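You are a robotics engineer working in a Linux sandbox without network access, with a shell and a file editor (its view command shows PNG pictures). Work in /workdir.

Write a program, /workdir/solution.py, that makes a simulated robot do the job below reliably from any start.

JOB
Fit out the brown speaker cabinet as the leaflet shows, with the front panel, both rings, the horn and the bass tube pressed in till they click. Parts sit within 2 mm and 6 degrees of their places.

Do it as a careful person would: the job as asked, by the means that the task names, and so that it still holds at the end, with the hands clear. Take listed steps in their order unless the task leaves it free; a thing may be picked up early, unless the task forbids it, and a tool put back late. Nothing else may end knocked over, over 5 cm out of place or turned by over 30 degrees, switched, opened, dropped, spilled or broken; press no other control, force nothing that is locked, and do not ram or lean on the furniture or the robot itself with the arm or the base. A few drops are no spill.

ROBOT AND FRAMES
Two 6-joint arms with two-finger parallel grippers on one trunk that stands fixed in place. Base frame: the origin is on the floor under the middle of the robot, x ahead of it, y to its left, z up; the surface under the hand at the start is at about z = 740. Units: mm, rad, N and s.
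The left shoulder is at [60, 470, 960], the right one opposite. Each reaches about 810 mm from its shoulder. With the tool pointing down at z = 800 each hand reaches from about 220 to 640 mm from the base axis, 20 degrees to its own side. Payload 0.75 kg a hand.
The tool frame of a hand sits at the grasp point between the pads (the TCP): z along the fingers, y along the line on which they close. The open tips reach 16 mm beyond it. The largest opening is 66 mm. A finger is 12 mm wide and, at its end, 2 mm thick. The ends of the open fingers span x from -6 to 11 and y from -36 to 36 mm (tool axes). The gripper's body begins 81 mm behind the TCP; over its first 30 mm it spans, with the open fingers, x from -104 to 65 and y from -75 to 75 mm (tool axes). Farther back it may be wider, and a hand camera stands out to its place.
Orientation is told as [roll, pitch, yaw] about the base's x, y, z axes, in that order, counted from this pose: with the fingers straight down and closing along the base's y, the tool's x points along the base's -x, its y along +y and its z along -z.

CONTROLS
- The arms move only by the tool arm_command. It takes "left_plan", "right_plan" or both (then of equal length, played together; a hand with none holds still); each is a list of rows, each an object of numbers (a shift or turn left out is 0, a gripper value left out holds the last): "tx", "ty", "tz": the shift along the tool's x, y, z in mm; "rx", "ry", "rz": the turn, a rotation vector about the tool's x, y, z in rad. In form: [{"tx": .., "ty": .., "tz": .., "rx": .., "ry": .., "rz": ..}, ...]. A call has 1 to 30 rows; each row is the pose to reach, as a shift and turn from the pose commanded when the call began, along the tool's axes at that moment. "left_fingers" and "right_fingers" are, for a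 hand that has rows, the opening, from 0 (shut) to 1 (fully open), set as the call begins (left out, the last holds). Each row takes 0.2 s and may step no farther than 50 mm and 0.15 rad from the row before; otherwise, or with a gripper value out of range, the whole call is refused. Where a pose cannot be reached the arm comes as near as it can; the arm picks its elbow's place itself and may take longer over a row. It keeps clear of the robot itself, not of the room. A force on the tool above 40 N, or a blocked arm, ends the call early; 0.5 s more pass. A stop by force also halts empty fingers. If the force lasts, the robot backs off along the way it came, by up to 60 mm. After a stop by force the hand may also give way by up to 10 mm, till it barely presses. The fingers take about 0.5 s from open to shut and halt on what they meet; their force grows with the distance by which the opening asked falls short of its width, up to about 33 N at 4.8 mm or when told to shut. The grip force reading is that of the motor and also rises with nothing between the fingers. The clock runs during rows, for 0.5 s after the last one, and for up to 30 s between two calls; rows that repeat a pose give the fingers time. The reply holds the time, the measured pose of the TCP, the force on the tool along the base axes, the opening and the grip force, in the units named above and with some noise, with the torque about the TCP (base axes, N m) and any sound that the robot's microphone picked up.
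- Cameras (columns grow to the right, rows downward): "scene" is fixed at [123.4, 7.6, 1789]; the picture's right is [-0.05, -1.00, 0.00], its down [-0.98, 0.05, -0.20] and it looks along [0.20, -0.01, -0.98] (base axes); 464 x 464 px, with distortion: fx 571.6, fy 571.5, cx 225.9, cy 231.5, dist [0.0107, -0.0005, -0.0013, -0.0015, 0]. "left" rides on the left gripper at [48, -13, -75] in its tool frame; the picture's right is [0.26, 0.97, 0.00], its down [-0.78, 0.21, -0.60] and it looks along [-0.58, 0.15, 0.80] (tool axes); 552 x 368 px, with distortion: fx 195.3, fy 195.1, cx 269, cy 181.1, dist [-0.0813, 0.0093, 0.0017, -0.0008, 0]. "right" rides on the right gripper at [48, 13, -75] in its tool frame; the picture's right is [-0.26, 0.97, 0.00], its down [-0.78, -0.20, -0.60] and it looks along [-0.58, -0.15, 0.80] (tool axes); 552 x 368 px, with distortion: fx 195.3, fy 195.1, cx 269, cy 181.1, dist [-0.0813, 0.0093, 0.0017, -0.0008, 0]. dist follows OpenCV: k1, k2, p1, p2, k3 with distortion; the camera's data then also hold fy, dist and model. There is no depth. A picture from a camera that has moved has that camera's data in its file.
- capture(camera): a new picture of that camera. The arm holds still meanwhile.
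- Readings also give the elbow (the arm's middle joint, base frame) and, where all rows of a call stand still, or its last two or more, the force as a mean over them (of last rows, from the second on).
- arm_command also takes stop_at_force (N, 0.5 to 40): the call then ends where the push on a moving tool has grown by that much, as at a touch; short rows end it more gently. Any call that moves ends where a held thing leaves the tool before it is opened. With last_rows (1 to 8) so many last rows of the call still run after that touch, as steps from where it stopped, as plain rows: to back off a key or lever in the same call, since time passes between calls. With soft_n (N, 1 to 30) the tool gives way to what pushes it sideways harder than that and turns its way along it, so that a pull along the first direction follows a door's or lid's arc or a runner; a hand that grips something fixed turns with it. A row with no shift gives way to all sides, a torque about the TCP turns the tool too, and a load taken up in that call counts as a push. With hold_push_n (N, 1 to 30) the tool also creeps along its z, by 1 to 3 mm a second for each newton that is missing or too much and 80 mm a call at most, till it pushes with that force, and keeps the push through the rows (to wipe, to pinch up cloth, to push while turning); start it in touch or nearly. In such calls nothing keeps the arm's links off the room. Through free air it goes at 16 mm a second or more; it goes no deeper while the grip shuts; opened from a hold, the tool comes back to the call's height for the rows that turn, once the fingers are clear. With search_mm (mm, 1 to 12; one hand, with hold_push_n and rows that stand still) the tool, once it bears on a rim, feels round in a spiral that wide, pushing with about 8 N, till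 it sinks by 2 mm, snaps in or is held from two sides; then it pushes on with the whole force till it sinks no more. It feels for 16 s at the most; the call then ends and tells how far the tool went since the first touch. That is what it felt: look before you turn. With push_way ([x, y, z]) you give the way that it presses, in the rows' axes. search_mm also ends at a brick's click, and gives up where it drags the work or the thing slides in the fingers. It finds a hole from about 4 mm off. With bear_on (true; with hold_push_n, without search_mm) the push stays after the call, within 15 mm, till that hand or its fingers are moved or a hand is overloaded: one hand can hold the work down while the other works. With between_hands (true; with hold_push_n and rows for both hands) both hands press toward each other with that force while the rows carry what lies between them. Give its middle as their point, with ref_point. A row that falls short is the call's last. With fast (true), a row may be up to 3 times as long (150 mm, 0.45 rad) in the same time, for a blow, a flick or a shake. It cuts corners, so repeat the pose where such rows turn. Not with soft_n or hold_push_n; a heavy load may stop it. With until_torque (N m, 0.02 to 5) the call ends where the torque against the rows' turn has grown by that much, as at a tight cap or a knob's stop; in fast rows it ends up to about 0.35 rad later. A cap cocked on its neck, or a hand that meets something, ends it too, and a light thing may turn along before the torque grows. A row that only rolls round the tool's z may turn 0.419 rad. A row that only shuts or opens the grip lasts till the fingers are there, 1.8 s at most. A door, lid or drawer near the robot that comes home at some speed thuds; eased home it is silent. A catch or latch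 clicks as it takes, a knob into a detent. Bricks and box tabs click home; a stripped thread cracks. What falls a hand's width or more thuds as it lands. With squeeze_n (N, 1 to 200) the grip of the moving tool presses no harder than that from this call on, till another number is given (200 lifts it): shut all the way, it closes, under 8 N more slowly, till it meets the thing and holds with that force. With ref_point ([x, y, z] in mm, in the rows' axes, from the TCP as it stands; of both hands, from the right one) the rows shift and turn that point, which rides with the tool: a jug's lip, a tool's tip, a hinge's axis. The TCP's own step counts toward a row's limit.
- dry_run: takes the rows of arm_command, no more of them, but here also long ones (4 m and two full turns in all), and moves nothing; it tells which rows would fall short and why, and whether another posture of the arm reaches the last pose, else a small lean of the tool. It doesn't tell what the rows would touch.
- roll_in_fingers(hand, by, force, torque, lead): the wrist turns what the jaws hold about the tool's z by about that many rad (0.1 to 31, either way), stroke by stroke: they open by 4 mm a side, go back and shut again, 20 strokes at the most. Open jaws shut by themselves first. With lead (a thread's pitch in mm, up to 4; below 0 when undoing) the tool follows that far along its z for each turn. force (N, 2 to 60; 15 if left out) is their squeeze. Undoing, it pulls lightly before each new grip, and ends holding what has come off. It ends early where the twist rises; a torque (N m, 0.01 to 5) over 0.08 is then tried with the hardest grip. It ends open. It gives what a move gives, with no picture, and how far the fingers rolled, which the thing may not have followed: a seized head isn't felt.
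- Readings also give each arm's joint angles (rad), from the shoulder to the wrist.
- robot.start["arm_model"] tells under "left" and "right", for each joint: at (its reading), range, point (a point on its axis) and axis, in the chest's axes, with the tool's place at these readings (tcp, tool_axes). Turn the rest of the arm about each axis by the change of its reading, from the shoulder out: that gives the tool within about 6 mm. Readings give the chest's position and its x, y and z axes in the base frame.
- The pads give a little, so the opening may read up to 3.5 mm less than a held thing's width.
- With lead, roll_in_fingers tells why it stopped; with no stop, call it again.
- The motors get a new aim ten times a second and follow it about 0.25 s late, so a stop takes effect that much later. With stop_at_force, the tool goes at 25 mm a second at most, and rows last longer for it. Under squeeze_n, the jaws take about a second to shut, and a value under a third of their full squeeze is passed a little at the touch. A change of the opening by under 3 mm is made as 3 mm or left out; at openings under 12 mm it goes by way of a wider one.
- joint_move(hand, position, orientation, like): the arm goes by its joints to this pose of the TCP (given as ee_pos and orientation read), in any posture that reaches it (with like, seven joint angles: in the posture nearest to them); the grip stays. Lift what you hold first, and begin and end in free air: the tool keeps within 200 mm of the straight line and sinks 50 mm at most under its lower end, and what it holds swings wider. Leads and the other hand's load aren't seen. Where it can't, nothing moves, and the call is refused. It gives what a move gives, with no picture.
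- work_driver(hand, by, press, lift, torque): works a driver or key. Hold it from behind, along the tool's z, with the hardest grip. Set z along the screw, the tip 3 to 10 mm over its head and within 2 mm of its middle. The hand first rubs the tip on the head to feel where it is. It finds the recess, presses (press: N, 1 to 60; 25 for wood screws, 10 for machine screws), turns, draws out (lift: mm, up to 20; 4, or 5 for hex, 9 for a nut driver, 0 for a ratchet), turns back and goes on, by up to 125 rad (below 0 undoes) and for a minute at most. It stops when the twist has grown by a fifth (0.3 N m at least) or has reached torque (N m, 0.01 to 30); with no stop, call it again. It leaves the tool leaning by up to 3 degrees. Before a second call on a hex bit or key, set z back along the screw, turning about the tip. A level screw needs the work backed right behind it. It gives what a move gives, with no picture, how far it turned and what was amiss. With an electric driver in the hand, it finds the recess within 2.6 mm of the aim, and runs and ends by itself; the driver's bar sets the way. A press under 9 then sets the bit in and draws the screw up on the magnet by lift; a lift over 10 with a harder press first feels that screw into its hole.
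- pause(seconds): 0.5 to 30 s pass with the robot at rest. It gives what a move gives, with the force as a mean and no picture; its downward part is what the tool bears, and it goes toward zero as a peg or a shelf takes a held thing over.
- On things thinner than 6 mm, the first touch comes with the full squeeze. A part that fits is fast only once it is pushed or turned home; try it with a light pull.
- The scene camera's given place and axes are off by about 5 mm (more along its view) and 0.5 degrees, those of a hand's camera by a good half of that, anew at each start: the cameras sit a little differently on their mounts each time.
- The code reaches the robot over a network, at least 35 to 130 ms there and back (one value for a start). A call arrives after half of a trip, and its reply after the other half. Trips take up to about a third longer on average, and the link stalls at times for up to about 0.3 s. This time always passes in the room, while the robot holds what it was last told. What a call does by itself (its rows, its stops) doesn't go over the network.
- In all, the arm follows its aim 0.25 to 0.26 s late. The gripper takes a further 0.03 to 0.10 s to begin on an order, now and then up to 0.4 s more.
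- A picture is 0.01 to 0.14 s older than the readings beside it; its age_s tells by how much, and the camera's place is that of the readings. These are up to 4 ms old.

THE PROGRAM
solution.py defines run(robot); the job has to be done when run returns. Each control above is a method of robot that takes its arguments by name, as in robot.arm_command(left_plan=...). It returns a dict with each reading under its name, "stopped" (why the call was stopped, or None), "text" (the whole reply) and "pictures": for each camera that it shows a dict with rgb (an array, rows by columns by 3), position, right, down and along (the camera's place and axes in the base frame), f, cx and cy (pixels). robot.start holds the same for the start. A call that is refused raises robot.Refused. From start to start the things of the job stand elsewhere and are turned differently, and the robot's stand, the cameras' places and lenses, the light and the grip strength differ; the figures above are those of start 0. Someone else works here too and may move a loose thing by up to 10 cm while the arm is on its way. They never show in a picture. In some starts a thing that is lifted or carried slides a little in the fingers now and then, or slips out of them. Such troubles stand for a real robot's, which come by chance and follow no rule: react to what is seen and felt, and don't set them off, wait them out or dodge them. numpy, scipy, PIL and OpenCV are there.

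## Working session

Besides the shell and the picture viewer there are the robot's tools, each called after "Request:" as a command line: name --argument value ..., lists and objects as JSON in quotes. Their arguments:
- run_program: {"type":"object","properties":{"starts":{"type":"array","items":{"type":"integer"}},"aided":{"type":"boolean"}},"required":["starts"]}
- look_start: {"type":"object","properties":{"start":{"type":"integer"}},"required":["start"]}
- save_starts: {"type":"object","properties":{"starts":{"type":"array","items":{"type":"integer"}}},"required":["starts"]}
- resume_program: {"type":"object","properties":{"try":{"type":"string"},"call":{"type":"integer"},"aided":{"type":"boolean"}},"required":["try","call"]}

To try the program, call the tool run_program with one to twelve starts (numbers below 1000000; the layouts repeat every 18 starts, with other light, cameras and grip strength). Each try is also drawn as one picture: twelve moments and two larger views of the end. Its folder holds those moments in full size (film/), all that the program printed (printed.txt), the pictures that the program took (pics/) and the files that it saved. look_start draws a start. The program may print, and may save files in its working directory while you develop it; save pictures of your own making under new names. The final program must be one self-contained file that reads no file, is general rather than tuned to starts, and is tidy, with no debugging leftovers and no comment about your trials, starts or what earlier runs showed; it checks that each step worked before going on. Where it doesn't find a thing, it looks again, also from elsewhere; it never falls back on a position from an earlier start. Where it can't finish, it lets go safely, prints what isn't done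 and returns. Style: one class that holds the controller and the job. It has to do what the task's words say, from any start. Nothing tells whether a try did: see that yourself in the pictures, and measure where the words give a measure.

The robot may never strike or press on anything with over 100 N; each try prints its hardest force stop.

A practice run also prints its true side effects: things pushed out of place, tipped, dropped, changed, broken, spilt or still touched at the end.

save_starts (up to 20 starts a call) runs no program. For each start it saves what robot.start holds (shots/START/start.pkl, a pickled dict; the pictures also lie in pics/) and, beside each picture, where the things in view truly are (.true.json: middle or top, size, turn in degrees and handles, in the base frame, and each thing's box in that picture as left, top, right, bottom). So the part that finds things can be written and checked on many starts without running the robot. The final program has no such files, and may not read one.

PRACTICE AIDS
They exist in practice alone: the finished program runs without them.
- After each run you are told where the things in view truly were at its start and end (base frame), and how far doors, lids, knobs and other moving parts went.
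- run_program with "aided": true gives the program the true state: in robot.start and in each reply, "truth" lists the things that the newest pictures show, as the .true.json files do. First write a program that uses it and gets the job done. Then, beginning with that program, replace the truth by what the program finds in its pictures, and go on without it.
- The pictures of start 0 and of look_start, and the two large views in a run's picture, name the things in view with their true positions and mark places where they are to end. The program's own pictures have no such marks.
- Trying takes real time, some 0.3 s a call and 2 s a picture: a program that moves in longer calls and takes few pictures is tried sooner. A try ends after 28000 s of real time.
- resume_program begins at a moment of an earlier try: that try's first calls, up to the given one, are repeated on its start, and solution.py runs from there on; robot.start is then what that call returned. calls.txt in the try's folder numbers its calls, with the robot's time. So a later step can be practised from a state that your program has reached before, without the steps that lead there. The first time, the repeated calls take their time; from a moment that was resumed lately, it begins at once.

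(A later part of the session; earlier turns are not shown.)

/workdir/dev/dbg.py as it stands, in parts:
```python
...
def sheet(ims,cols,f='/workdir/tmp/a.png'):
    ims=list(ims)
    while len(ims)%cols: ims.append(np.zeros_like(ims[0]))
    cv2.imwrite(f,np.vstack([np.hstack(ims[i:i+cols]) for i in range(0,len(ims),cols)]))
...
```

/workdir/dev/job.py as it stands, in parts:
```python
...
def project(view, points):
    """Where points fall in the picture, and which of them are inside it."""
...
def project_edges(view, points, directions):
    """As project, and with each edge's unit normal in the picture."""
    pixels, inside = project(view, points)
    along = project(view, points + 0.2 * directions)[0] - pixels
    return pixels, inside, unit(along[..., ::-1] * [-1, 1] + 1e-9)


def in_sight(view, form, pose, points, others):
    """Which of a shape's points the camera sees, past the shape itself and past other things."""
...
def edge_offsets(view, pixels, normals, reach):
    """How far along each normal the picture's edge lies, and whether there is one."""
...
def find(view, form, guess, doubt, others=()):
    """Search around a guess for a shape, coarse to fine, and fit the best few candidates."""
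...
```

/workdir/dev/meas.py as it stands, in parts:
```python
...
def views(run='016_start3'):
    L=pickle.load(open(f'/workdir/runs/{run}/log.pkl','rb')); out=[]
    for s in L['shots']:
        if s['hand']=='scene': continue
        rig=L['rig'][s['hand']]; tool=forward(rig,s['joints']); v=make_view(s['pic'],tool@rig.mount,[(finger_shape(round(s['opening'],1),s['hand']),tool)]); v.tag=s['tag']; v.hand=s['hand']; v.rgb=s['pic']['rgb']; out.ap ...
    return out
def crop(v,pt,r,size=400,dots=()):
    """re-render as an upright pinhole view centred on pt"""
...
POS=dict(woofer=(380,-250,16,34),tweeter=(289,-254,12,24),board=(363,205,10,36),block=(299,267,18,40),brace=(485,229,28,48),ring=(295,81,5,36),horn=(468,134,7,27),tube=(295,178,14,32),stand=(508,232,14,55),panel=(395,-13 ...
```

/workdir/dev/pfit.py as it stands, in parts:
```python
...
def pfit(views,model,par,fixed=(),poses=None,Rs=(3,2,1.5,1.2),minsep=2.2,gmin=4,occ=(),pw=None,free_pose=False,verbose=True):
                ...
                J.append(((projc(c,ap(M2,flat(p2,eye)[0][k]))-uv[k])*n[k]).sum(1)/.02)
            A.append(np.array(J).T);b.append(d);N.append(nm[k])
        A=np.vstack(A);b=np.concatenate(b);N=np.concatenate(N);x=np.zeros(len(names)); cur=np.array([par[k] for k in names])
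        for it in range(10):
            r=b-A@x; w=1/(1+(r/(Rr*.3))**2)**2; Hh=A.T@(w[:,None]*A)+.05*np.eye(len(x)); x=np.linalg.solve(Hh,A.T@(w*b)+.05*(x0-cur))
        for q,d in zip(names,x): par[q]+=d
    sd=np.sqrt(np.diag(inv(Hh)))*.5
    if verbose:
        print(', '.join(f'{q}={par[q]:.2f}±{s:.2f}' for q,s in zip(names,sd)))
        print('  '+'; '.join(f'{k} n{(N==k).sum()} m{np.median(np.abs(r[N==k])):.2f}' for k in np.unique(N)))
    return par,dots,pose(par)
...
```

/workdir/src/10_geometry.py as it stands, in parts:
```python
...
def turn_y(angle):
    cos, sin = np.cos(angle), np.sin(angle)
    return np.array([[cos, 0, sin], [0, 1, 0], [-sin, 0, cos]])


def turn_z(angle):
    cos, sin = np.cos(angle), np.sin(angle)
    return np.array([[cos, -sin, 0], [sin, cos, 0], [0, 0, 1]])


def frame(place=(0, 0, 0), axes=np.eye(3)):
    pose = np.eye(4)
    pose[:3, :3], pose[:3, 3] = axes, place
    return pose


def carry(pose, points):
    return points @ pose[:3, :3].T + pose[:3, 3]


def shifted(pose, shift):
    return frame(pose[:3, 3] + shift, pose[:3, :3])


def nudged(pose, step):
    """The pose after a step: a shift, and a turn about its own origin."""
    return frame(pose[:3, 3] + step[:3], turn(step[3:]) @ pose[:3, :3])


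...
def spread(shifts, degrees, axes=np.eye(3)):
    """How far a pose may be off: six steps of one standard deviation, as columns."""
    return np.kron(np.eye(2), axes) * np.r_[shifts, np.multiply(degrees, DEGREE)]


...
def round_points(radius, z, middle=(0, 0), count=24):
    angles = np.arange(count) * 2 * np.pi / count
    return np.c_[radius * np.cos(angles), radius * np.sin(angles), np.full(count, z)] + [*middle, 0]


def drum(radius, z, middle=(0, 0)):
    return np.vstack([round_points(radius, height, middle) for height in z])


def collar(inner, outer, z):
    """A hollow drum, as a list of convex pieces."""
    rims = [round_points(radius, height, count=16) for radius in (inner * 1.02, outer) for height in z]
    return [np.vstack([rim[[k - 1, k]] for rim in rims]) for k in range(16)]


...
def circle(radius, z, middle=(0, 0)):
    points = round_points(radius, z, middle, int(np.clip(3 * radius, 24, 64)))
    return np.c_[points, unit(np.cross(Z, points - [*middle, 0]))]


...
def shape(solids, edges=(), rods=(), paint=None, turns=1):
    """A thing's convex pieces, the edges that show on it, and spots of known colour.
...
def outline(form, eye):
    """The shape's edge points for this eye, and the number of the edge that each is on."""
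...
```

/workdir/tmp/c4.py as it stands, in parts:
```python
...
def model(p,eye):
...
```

View /workdir/tmp/b.png

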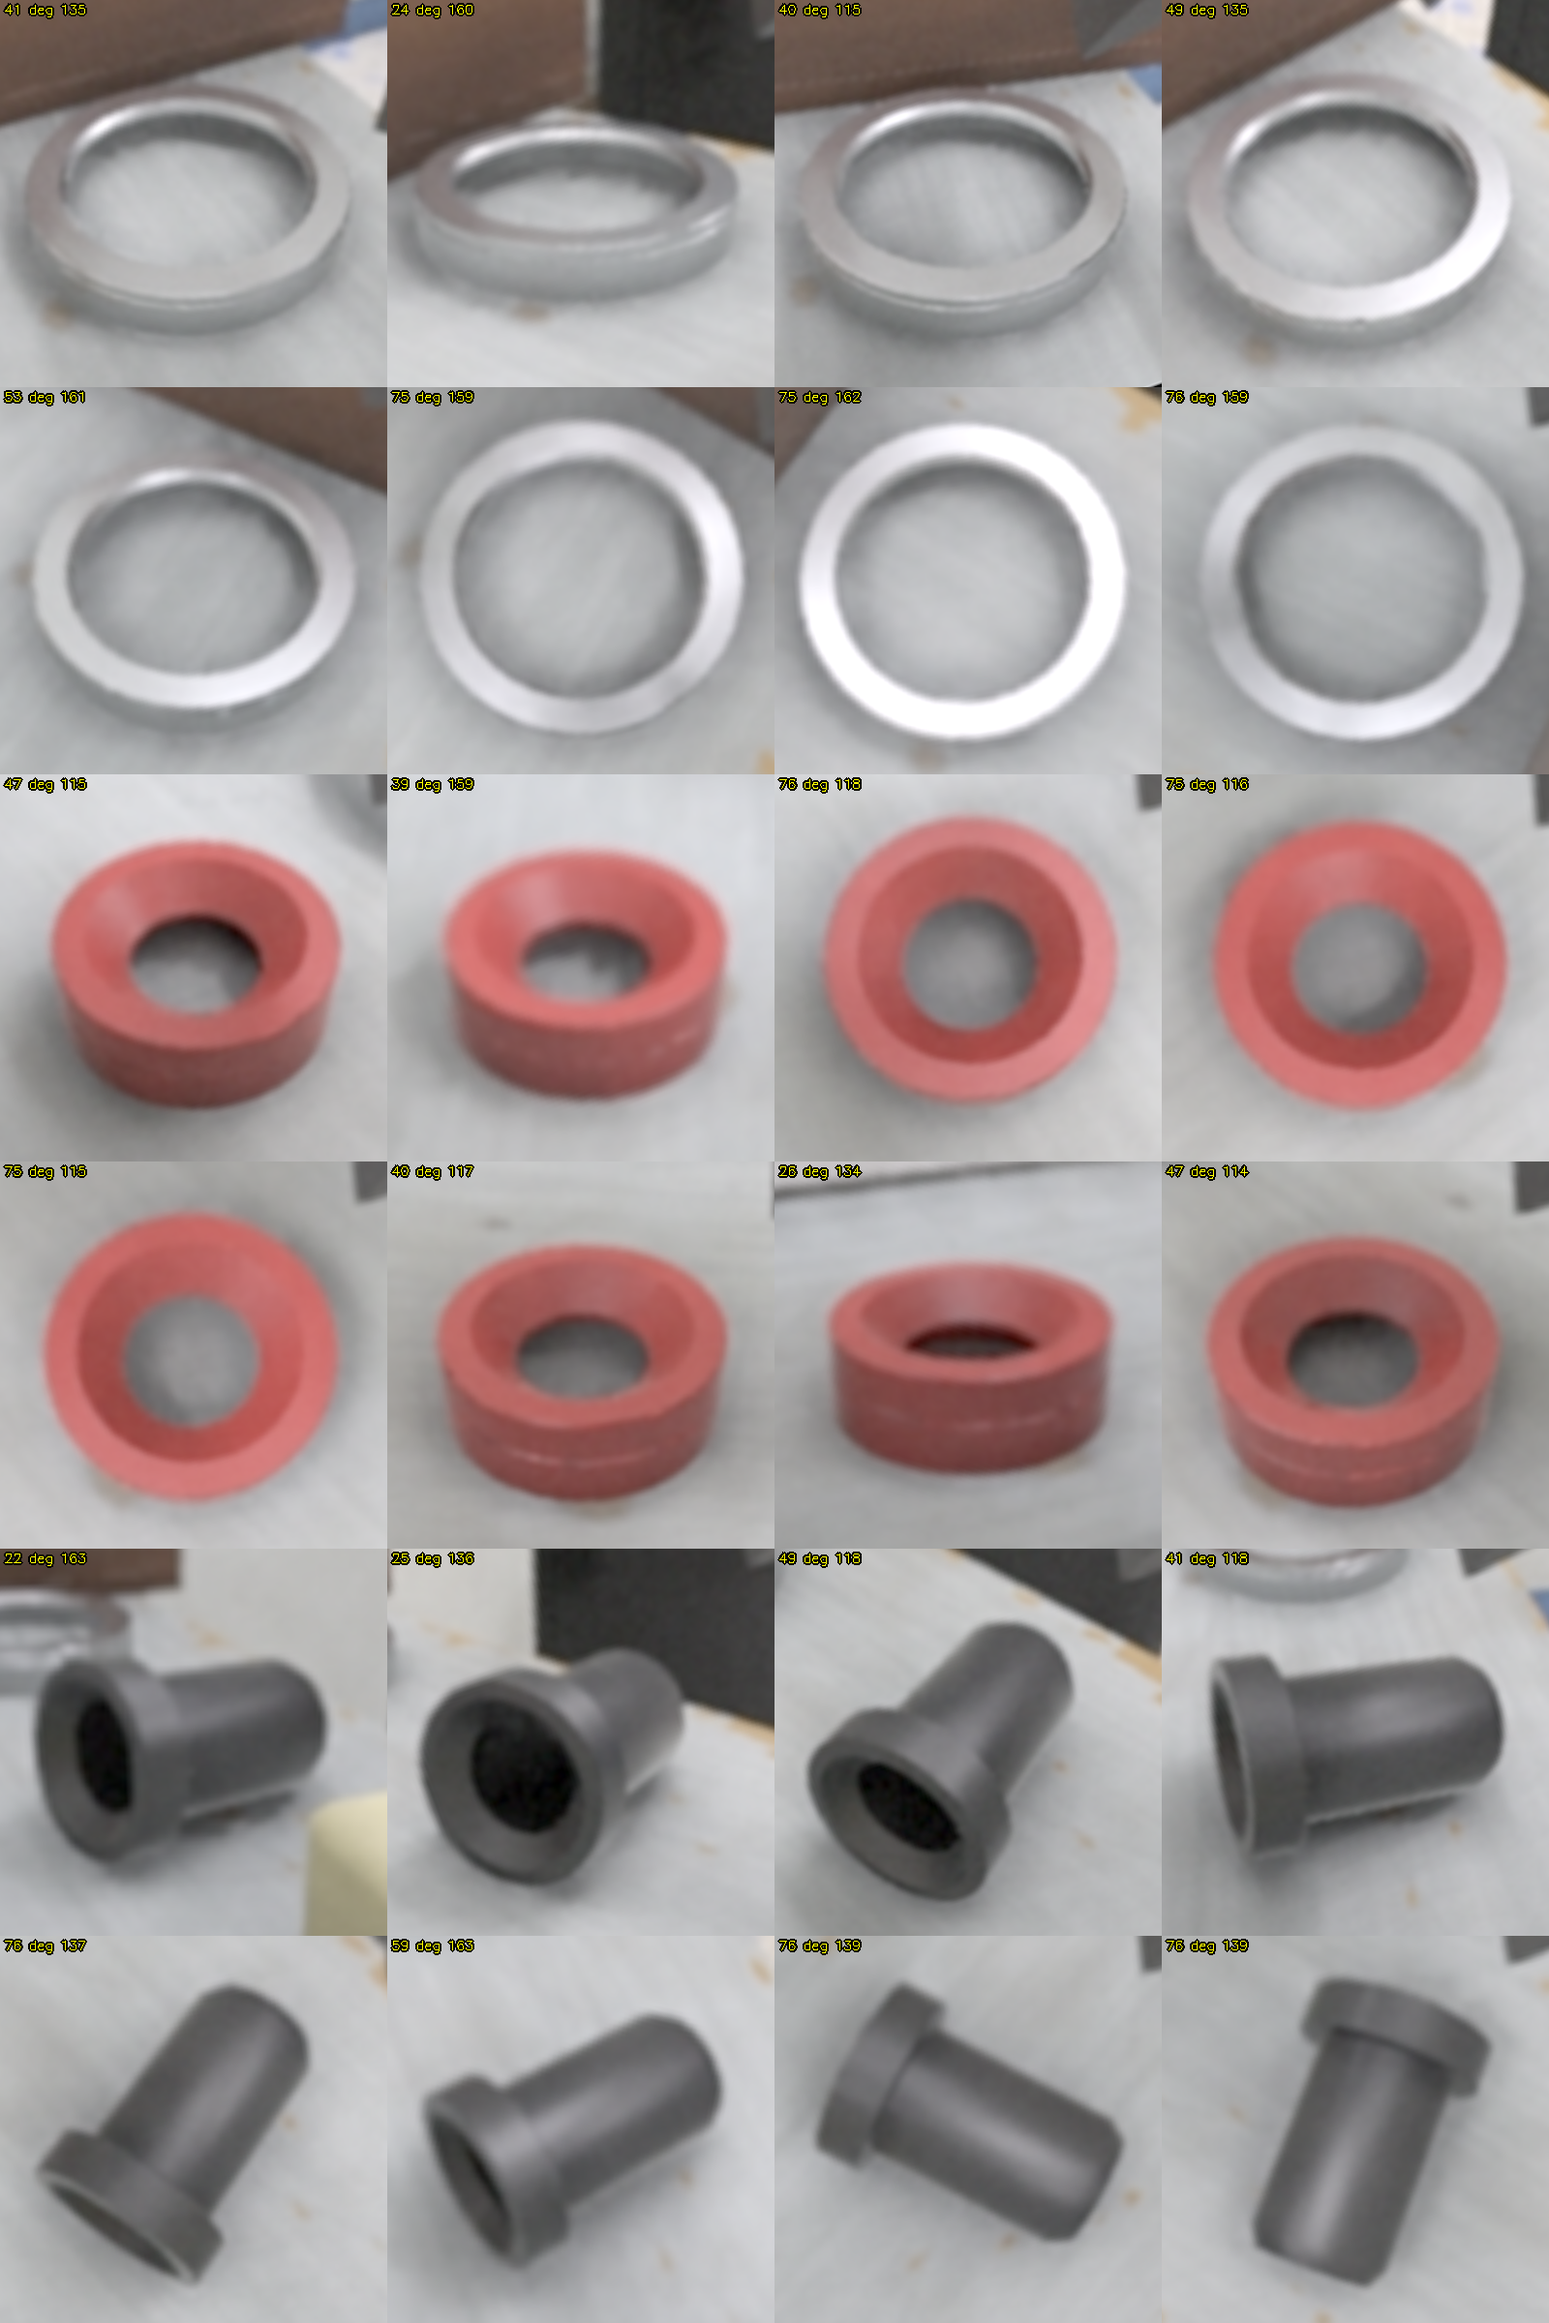

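View /workdir/tmp/a.png

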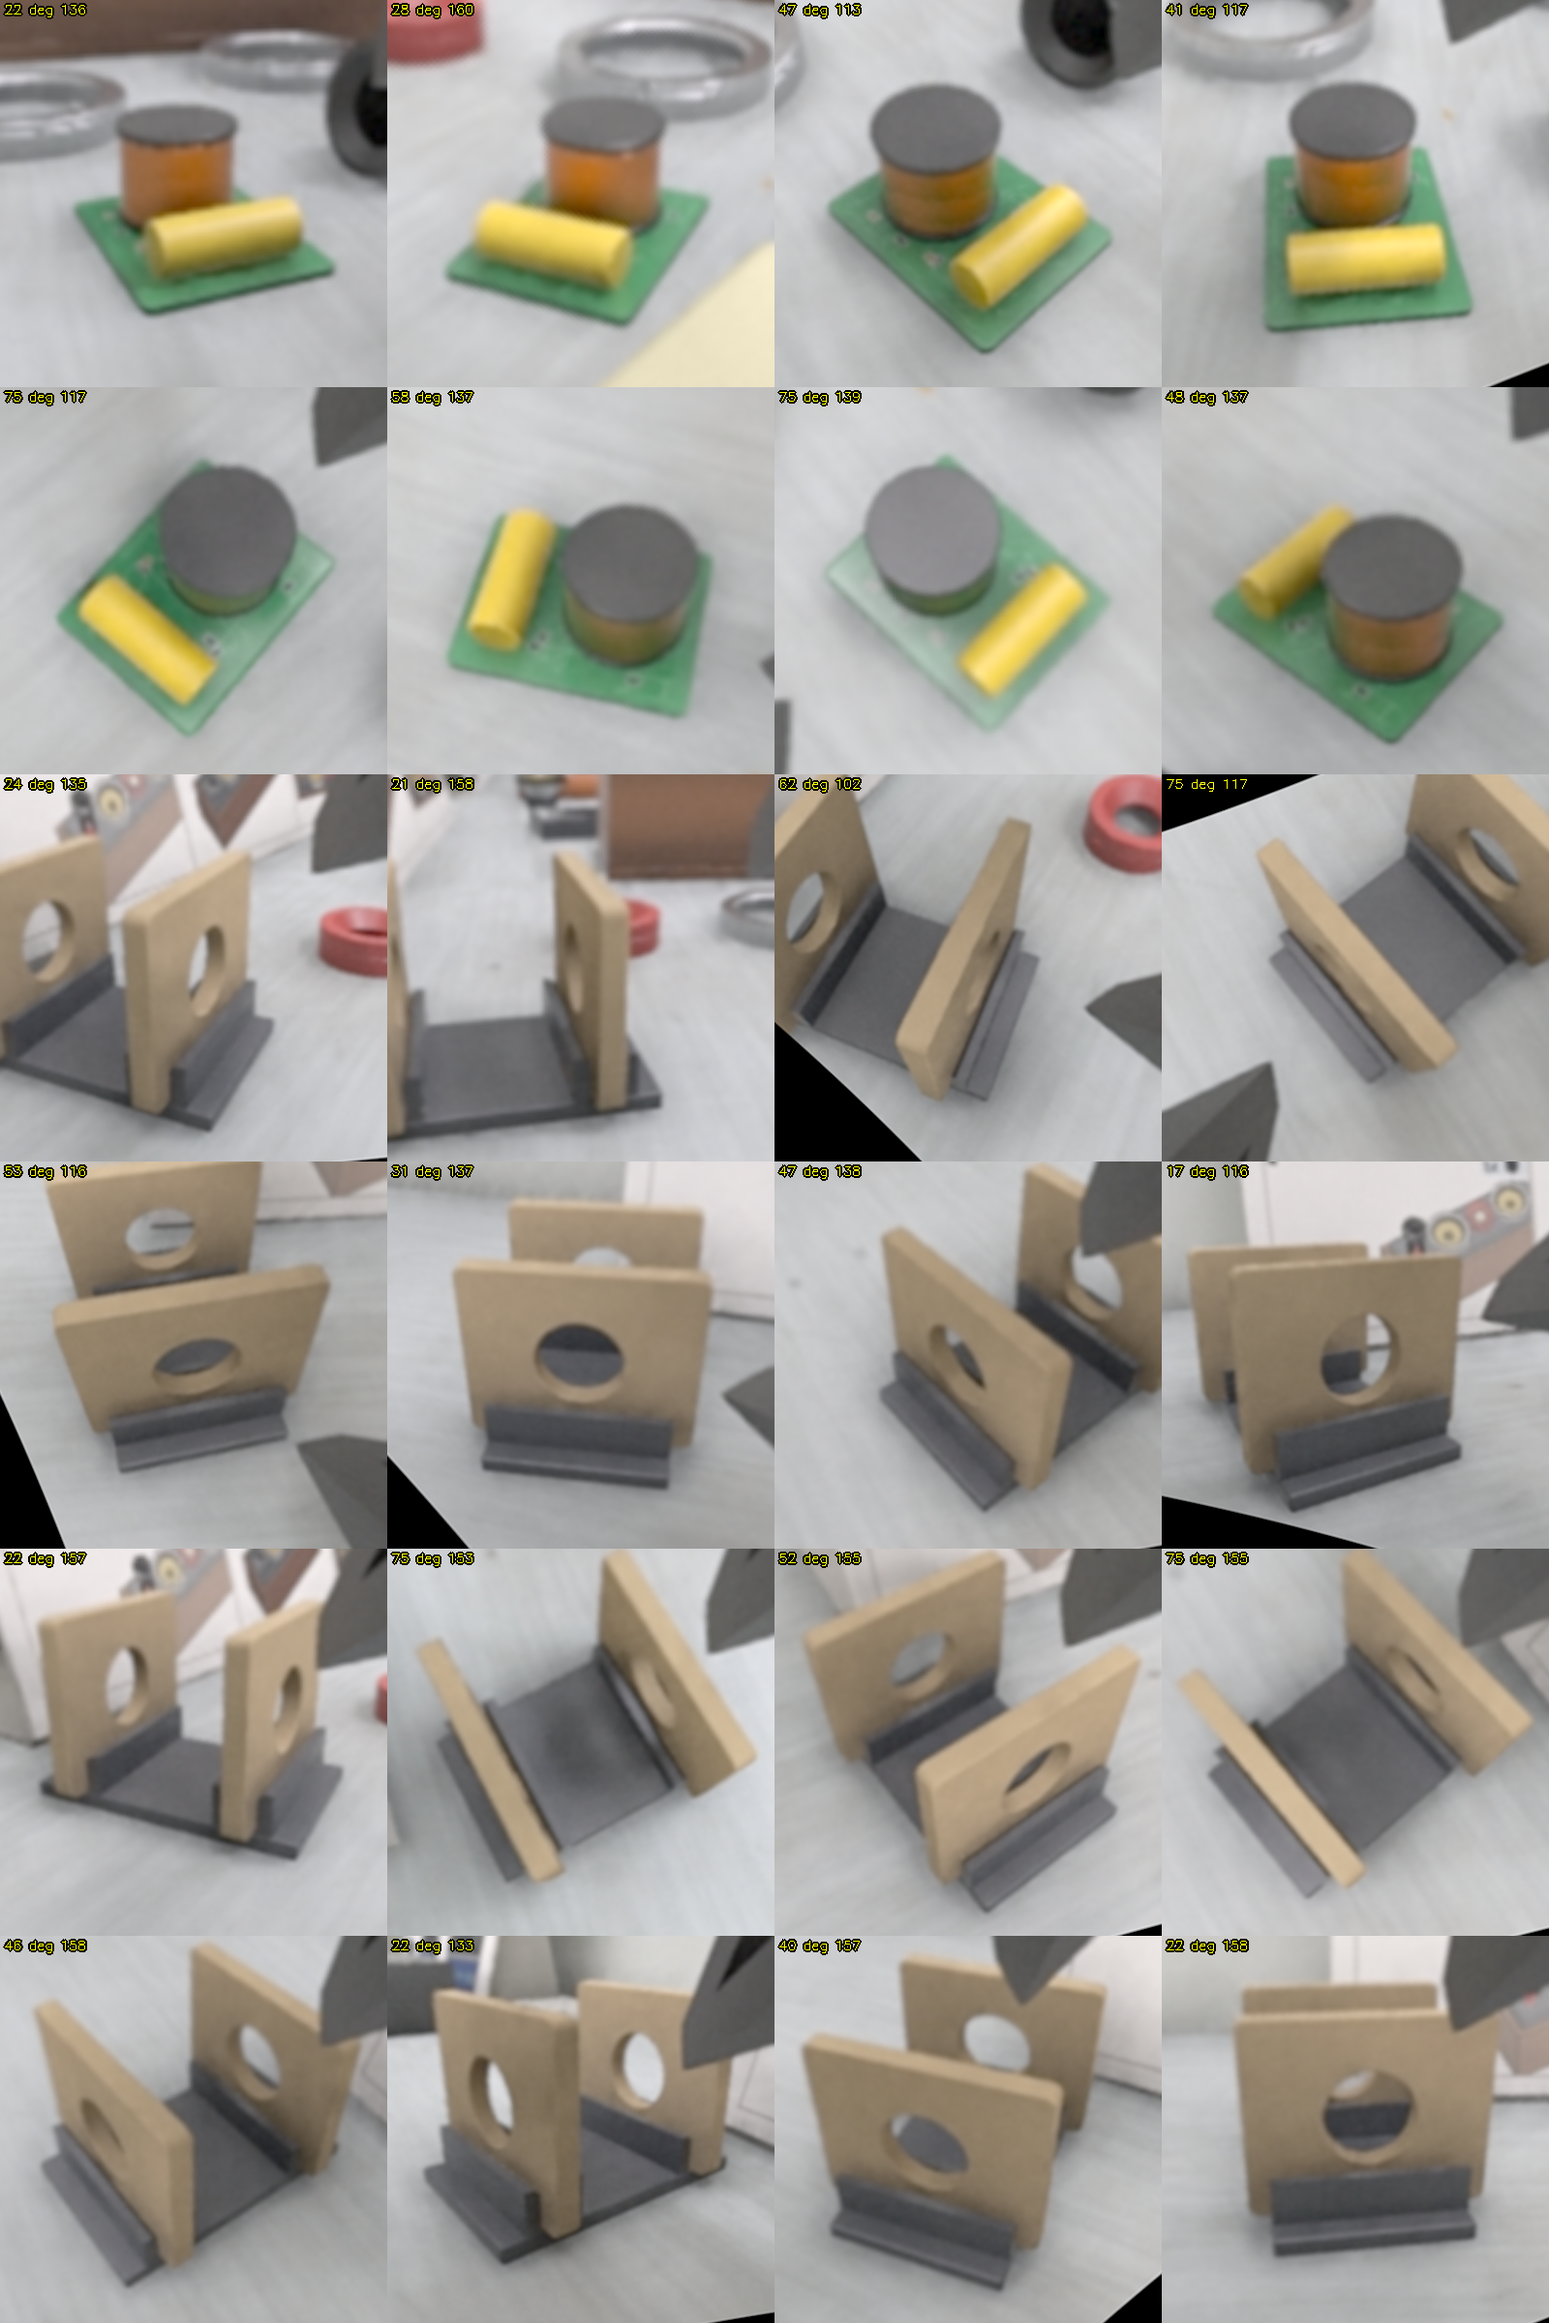

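```bash
cd /workdir; cat >> dev/meas.py <<'E'
def mfit(V,model,par,pose0,fixed=(),others=(),reaches=(3,2,1.5,1.5),show=None,vsd=.25):
    par=dict(X=0,Y=0,Z=0,RX=0,RY=0,RZ=0)|par; names=[k for k in par if k not in fixed]; x0=np.array([par[k] for k in names],float); sh=np.zeros((len(V),3))
    pose=lambda p: nudged(pose0,np.array([p[k] for k in('X','Y','Z','RX','RY','RZ')])*[1,1,1,DEGREE,DEGREE,DEGREE])
    def out(p,eye):
        s,e,r=model(Record(**p))[:3]; return Record(edges=e,rods=r)
    for reach in reaches:
        A=[];b=[];N=[];dots=[]; form=shape(*model(Record(**par))[:3])
        for i,v in enumerate(V):
            P=shifted(pose(par),sh[i]); eye=carry(inv(P),v.camera[:3,3]); E,num=outline(form,eye); ok=in_sight(v,form,P,E[:,:3],others); k=np.nonzero(ok)[0]
            px,_,n=project_edges(v,carry(P,E[k,:3]),E[k,3:]@P[:3,:3].T); D=px[:,None]-px
            cr=((norm(D,axis=2)<5)&(np.abs((D*n).sum(2))<1.8)&(num[k][:,None]>num[k])&(np.abs(n@n.T)>.8)).any(1) if len(k) else np.zeros(0,bool)
            k,px,n=k[~cr],px[~cr],n[~cr]; dots.append(carry(P,E[k,:3]))
            if len(k)<3: continue
            d,f=edge_offsets(v,px,n,reach); k,px,n,d=k[f],px[f],n[f],d[f]; J=np.zeros((len(k),len(names)+3*len(V)))
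            for j,q in enumerate(names):
                p2=dict(par); p2[q]+=1e-3; E2=outline(out(p2,eye),eye)[0]
                if len(E2)!=len(E): p2[q]-=2e-3; E2=2*E-outline(out(p2,eye),eye)[0]; p2=par
                J[:,j]=((project(v,carry(shifted(pose(p2),sh[i]),E2[k,:3]))[0]-px)*n).sum(1)/1e-3
            for j in range(3): J[:,len(names)+3*i+j]=((project(v,carry(P,E[k,:3])+.01*np.eye(3)[j])[0]-px)*n).sum(1)/.01
            A.append(J);b.append(d);N.append(num[k])
        A=np.vstack(A);b=np.concatenate(b);N=np.concatenate(N);x=np.zeros(A.shape[1]); cur=np.r_[np.array([par[k] for k in names])-x0,sh.ravel()]; pr=np.r_[[.05]*len(names),[1/vsd**2]*sh.size]
        for it in range(10):
            r=b-A@x; w=1/(1+(r/(reach*.3))**2)**2; H=A.T@(w[:,None]*A)+np.diag(pr); x=np.linalg.solve(H,A.T@(w*b)-pr*cur)
        for q,d in zip(names,x): par[q]+=d
        sh+=x[len(names):].reshape(-1,3)
    sd=np.sqrt(np.diag(inv(H)))*.5
    print(', '.join(f'{q}={par[q]:.2f}'+(f'±{s:.1f}' if s>.15 else '') for q,s in zip(names,sd)),'| view rms %.2f'%sh.std())
    print('   '+' '.join(f'{k}:{(N==k).sum()}/{np.median(np.abs(r[N==k])):.2f}' for k in np.unique(N)))
    return par,pose(par),dots
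E
cat > tmp/p1.py <<'E'
import sys; sys.path.insert(0,'/workdir/dev')
from meas import *
V=views(); ims=[]
def cone(r0,z0,r1,z1): return np.vstack([round_points(r0,z0),round_points(r1,z1)])
def go(n,model,par,fixed=('Z','RX','RY','RZ'),P=None,pick=(0,2,4,7),**kw):
    x,y,z,r=POS[n]; W=[v for v in V if v.tag==n]; print(n); par,P,dots=mfit(W,model,par,frame([x,y,740]) if P is None else P,fixed,**kw)
    ims.extend(crop(W[i],np.array([x,y,740.+z]),r,400,[dots[i]]) for i in pick); return par,P
go('woofer',lambda p:([drum(p.R,(p.z0,p.z1)),drum(p.rm,(0,p.zm)),cone(12,p.zm,19,p.z0)],[circle(p.ry,p.zy),circle(p.R1,p.z1),circle(p.R,p.z0),circle(p.rd,p.zy+0*p.zd),circle(p.rm,0),circle(p.rm,p.zm)],[rod(p.R,(p.z0,p.z1)),rod(p.rm,(0,p.zm))]) if 0 else
  ([drum(p.R,(p.z0,min(p.zd,p.z1)-.1))]+collar(21,p.R-.2,(p.z0,p.z1-.3))+[drum(p.rm,(0,p.zm)),cone(12,p.zm,19,p.z0)],[circle(p.ry,p.zy),circle(p.R1,p.z1),circle(p.R,p.z0),circle(p.rd,p.zd),circle(p.rm,0),circle(p.rm,p.zm)],[rod(p.R,(p.z0,p.z1)),rod(p.rm,(0,p.zm))]),
  dict(R=26,R1=26,z0=22,z1=29,ry=19,zy=29,rd=6.5,zd=26,rm=16,zm=10))
go('tweeter',lambda p:([drum(p.R,(p.z0,p.z1)),drum(p.rm,(0,p.z0))],[circle(p.R1,p.z1),circle(p.R,p.z0),circle(p.rd,p.z1),circle(p.rm,0)],[rod(p.R,(p.z0,p.z1)),rod(p.rm,(0,p.z0))]),dict(R=16,R1=16,z0=12,z1=18,rd=8,rm=13.5),pick=(0,1,2,3))
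go('ring',lambda p:(collar(p.r,p.R,(7,p.H))+collar(26.3,p.R,(0,7)),[circle(p.R1,p.H),circle(p.r,p.H),circle(p.R,0),circle(p.r,p.zl)],[rod(p.R,(0,p.H))]),dict(R=29,R1=29,r=23,H=10,zl=7),pick=(0,1,3,6))
go('horn',lambda p:(collar(p.r,p.R,(0,p.H))+collar(p.rt,p.r,(p.zt-.5,p.zt)),[circle(p.R1,p.H),circle(p.R,0),circle(p.rt,p.zt),circle(p.r,p.H)],[rod(p.R,(0,p.H))]),dict(R=19.5,R1=19.5,r=15,H=14,rt=9.5,zt=6.5),pick=(0,2,5,6))
best=None
form=shape([drum(15.5,(37,44)),drum(12,(0,37))],[circle(15.5,44),circle(15.5,37),circle(10,0)],[rod(12,(3,37)),rod(15.5,(37,44))],{'black':np.array([[0,0,20.]])})
W=[v for v in V if v.tag=='tube']
for a in np.arange(0,360,30):
    P=frame([295,178,754],turn_z(a*DEGREE)@turn_y(84*DEGREE))@frame([0,0,-22]); f=find(W[6],form,P,spread([2,2,1],[1,1,12]))
    if best is None or f.on_edge>best.on_edge: best=f
par,P=go('tube',lambda p:([drum(p.R,(p.z0,p.H)),drum(p.r,(p.zc,p.z0)),cone(p.rc,0,p.r,p.zc)],[circle(p.R,p.H),circle(p.R,p.z0),circle(p.rc,0),circle(p.r,p.zc)],[rod(p.r,(p.zc,p.z0)),rod(p.R,(p.z0,p.H))]),dict(R=15.5,r=12,H=44,z0=37,rc=10,zc=3),fixed=(),P=best.pose,pick=(0,2,3,6))
print(P, carry(P,np.array([0,0,22])),np.arccos(P[2,2])/DEGREE)
sheet(ims,4)
E
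python3 tmp/p1.py
```

```text
woofer
X=0.31, Y=-0.77, R=25.86, R1=25.90, z0=22.78, z1=28.71, ry=18.55, zy=27.97, rd=6.75, zd=23.63, rm=16.14, zm=10.90 | view rms 0.27
   0:430/0.10 1:448/0.17 2:181/0.19 3:169/0.16 4:158/0.32 5:80/0.33 8:6/0.59 9:6/0.39
tweeterTraceback (most recent call last):
  File "/workdir/tmp/p1.py", line 11, in <module>
    go('tweeter',lambda p:([drum(p.R,(p.z0,p.z1)),drum(p.rm,(0,p.z0))],[circle(p.R1,p.z1),circle(p.R,p.z0),circle(p.rd,p.z1),circle(p.rm,0)],[rod(p.R,(p.z0,p.z1)),rod(p.rm,(0,p.z0))]),dict(R=16,R1=16,z0=12,z1=18,rd=8,rm=13.5),pick=(0,1,2,3))
    ~~^^^^^^^^^^^^^^^^^^^^^^^^^^^^^^^^^^^^^^^^^^^^^^^^^^^^^^^^^^^^^^^^^^^^^^^^^^^^^^^^^^^^^^^^^^^^^^^^^^^^^^^^^^^^^^^^^^^^^^^^^^^^^^^^^^^^^^^^^^^^^^^^^^^^^^^^^^^^^^^^^^^^^^^^^^^^^^^^^^^^^^^^^^^^^^^^^^^^^^^^^^^^^^^^^^^^^^^^^^^^^^^^^^^^^^^^^^^
  File "/workdir/tmp/p1.py", line 6, in go
    x,y,z,r=POS[n]; W=[v for v in V if v.tag==n]; print(n); par,P,dots=mfit(W,model,par,frame([x,y,740]) if P is None else P,fixed,**kw)
                                                                       ~~~~^^^^^^^^^^^^^^^^^^^^^^^^^^^^^^^^^^^^^^^^^^^^^^^^^^^^^^^^^^^^^
  File "/workdir/dev/meas.py", line 35, in mfit
    if len(E2)!=len(E): p2[q]-=2e-3; E2=2*E-outline(out(p2,eye),eye)[0]; p2=par
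                                        ~~~^~~~~~~~~~~~~~~~~~~~~~~~~~~~
ValueError: operands could not be broadcast together with shapes (190,6) (189,6) 
```

View /workdir/tmp/a.png

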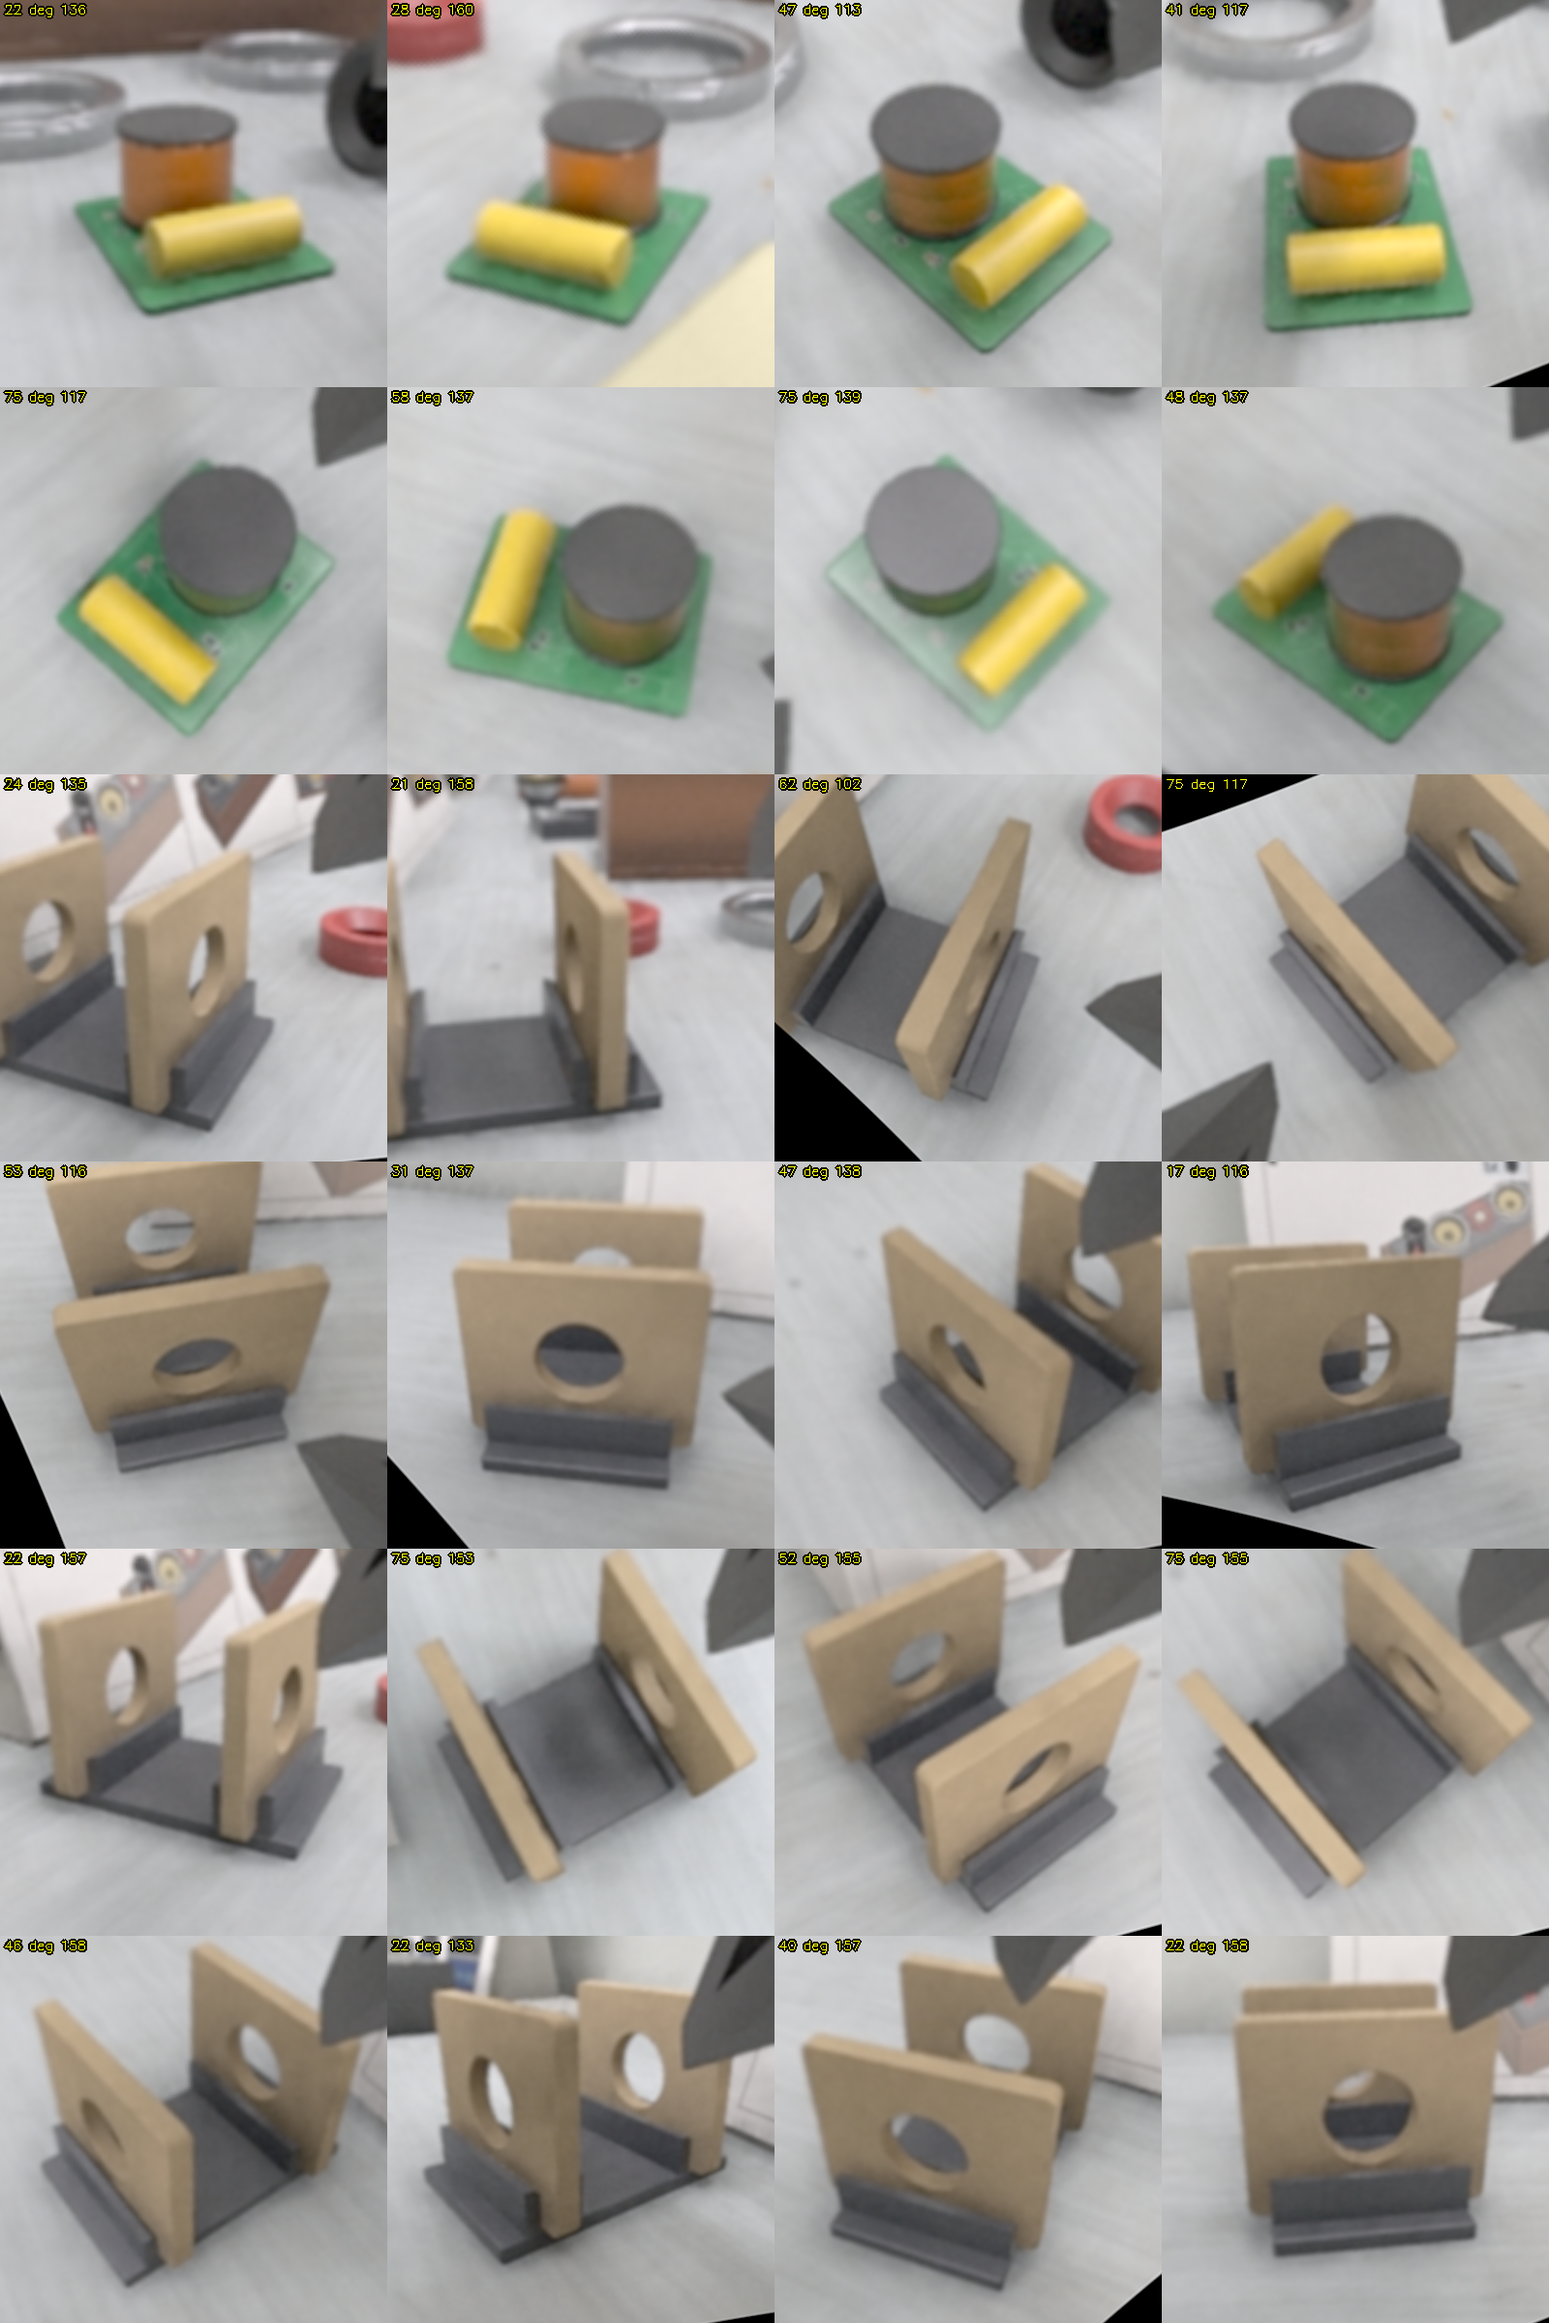

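```bash
cd /workdir; sed -i 's/    pose=lambda p: nudged(pose0/    par={k:v+(0 if k in fixed else .013+.003*i) for i,(k,v) in enumerate(par.items())}\n    pose=lambda p: nudged(pose0/' dev/meas.py; sed -i 's/r,400,\[dots/r,300,[dots/' tmp/p1.py; python3 tmp/p1.py
```

```text
woofer
X=0.31, Y=-0.77, R=25.85, R1=25.90, z0=22.77, z1=28.71, ry=18.55, zy=27.98, rd=6.75, zd=23.62, rm=16.14, zm=10.91 | view rms 0.27
   0:430/0.10 1:447/0.17 2:182/0.18 3:169/0.15 4:158/0.31 5:80/0.36 8:6/0.57 9:6/0.41
tweeter
X=0.13, Y=-0.39, R=15.62, R1=15.89, z0=11.15±0.2, z1=16.92, rd=7.44, rm=11.83 | view rms 0.10
   0:335/0.14 1:91/0.09 2:173/0.68 3:42/0.33 6:2/1.22 7:2/1.57
ring
X=0.57, Y=-0.83, R=29.69, R1=29.22, r=23.42, H=9.37, zl=6.16 | view rms 0.12
   0:489/0.18 1:482/0.19 2:105/0.25 3:126/0.44
horn
X=-0.71, Y=-0.35, R=19.33, R1=19.32, r=14.94, H=13.45, rt=9.32, zt=7.86 | view rms 0.10
   0:453/0.13 1:160/0.18 2:203/0.15 3:284/0.12 4:6/0.50 5:5/0.22
tube
X=-0.01, Y=0.93, Z=1.99, RX=0.24±2.2, RY=-1.00±0.5, RZ=-0.20±0.2, R=15.85, r=11.55, H=43.91, z0=36.29, rc=9.76, zc=2.88 | view rms 0.10
   0:311/0.23 1:173/0.25 2:101/0.20 3:68/0.48 4:156/0.09 5:160/0.15 6:4/0.65 7:4/0.17
[[  0.1   -0.22   0.97 272.63]
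 [  0.03   0.98   0.22 171.8 ]
 [ -1.     0.01   0.1  750.8 ]
 [  0.     0.     0.     1.  ]] [293.99 176.57 753.  ] 84.27775890609165
```

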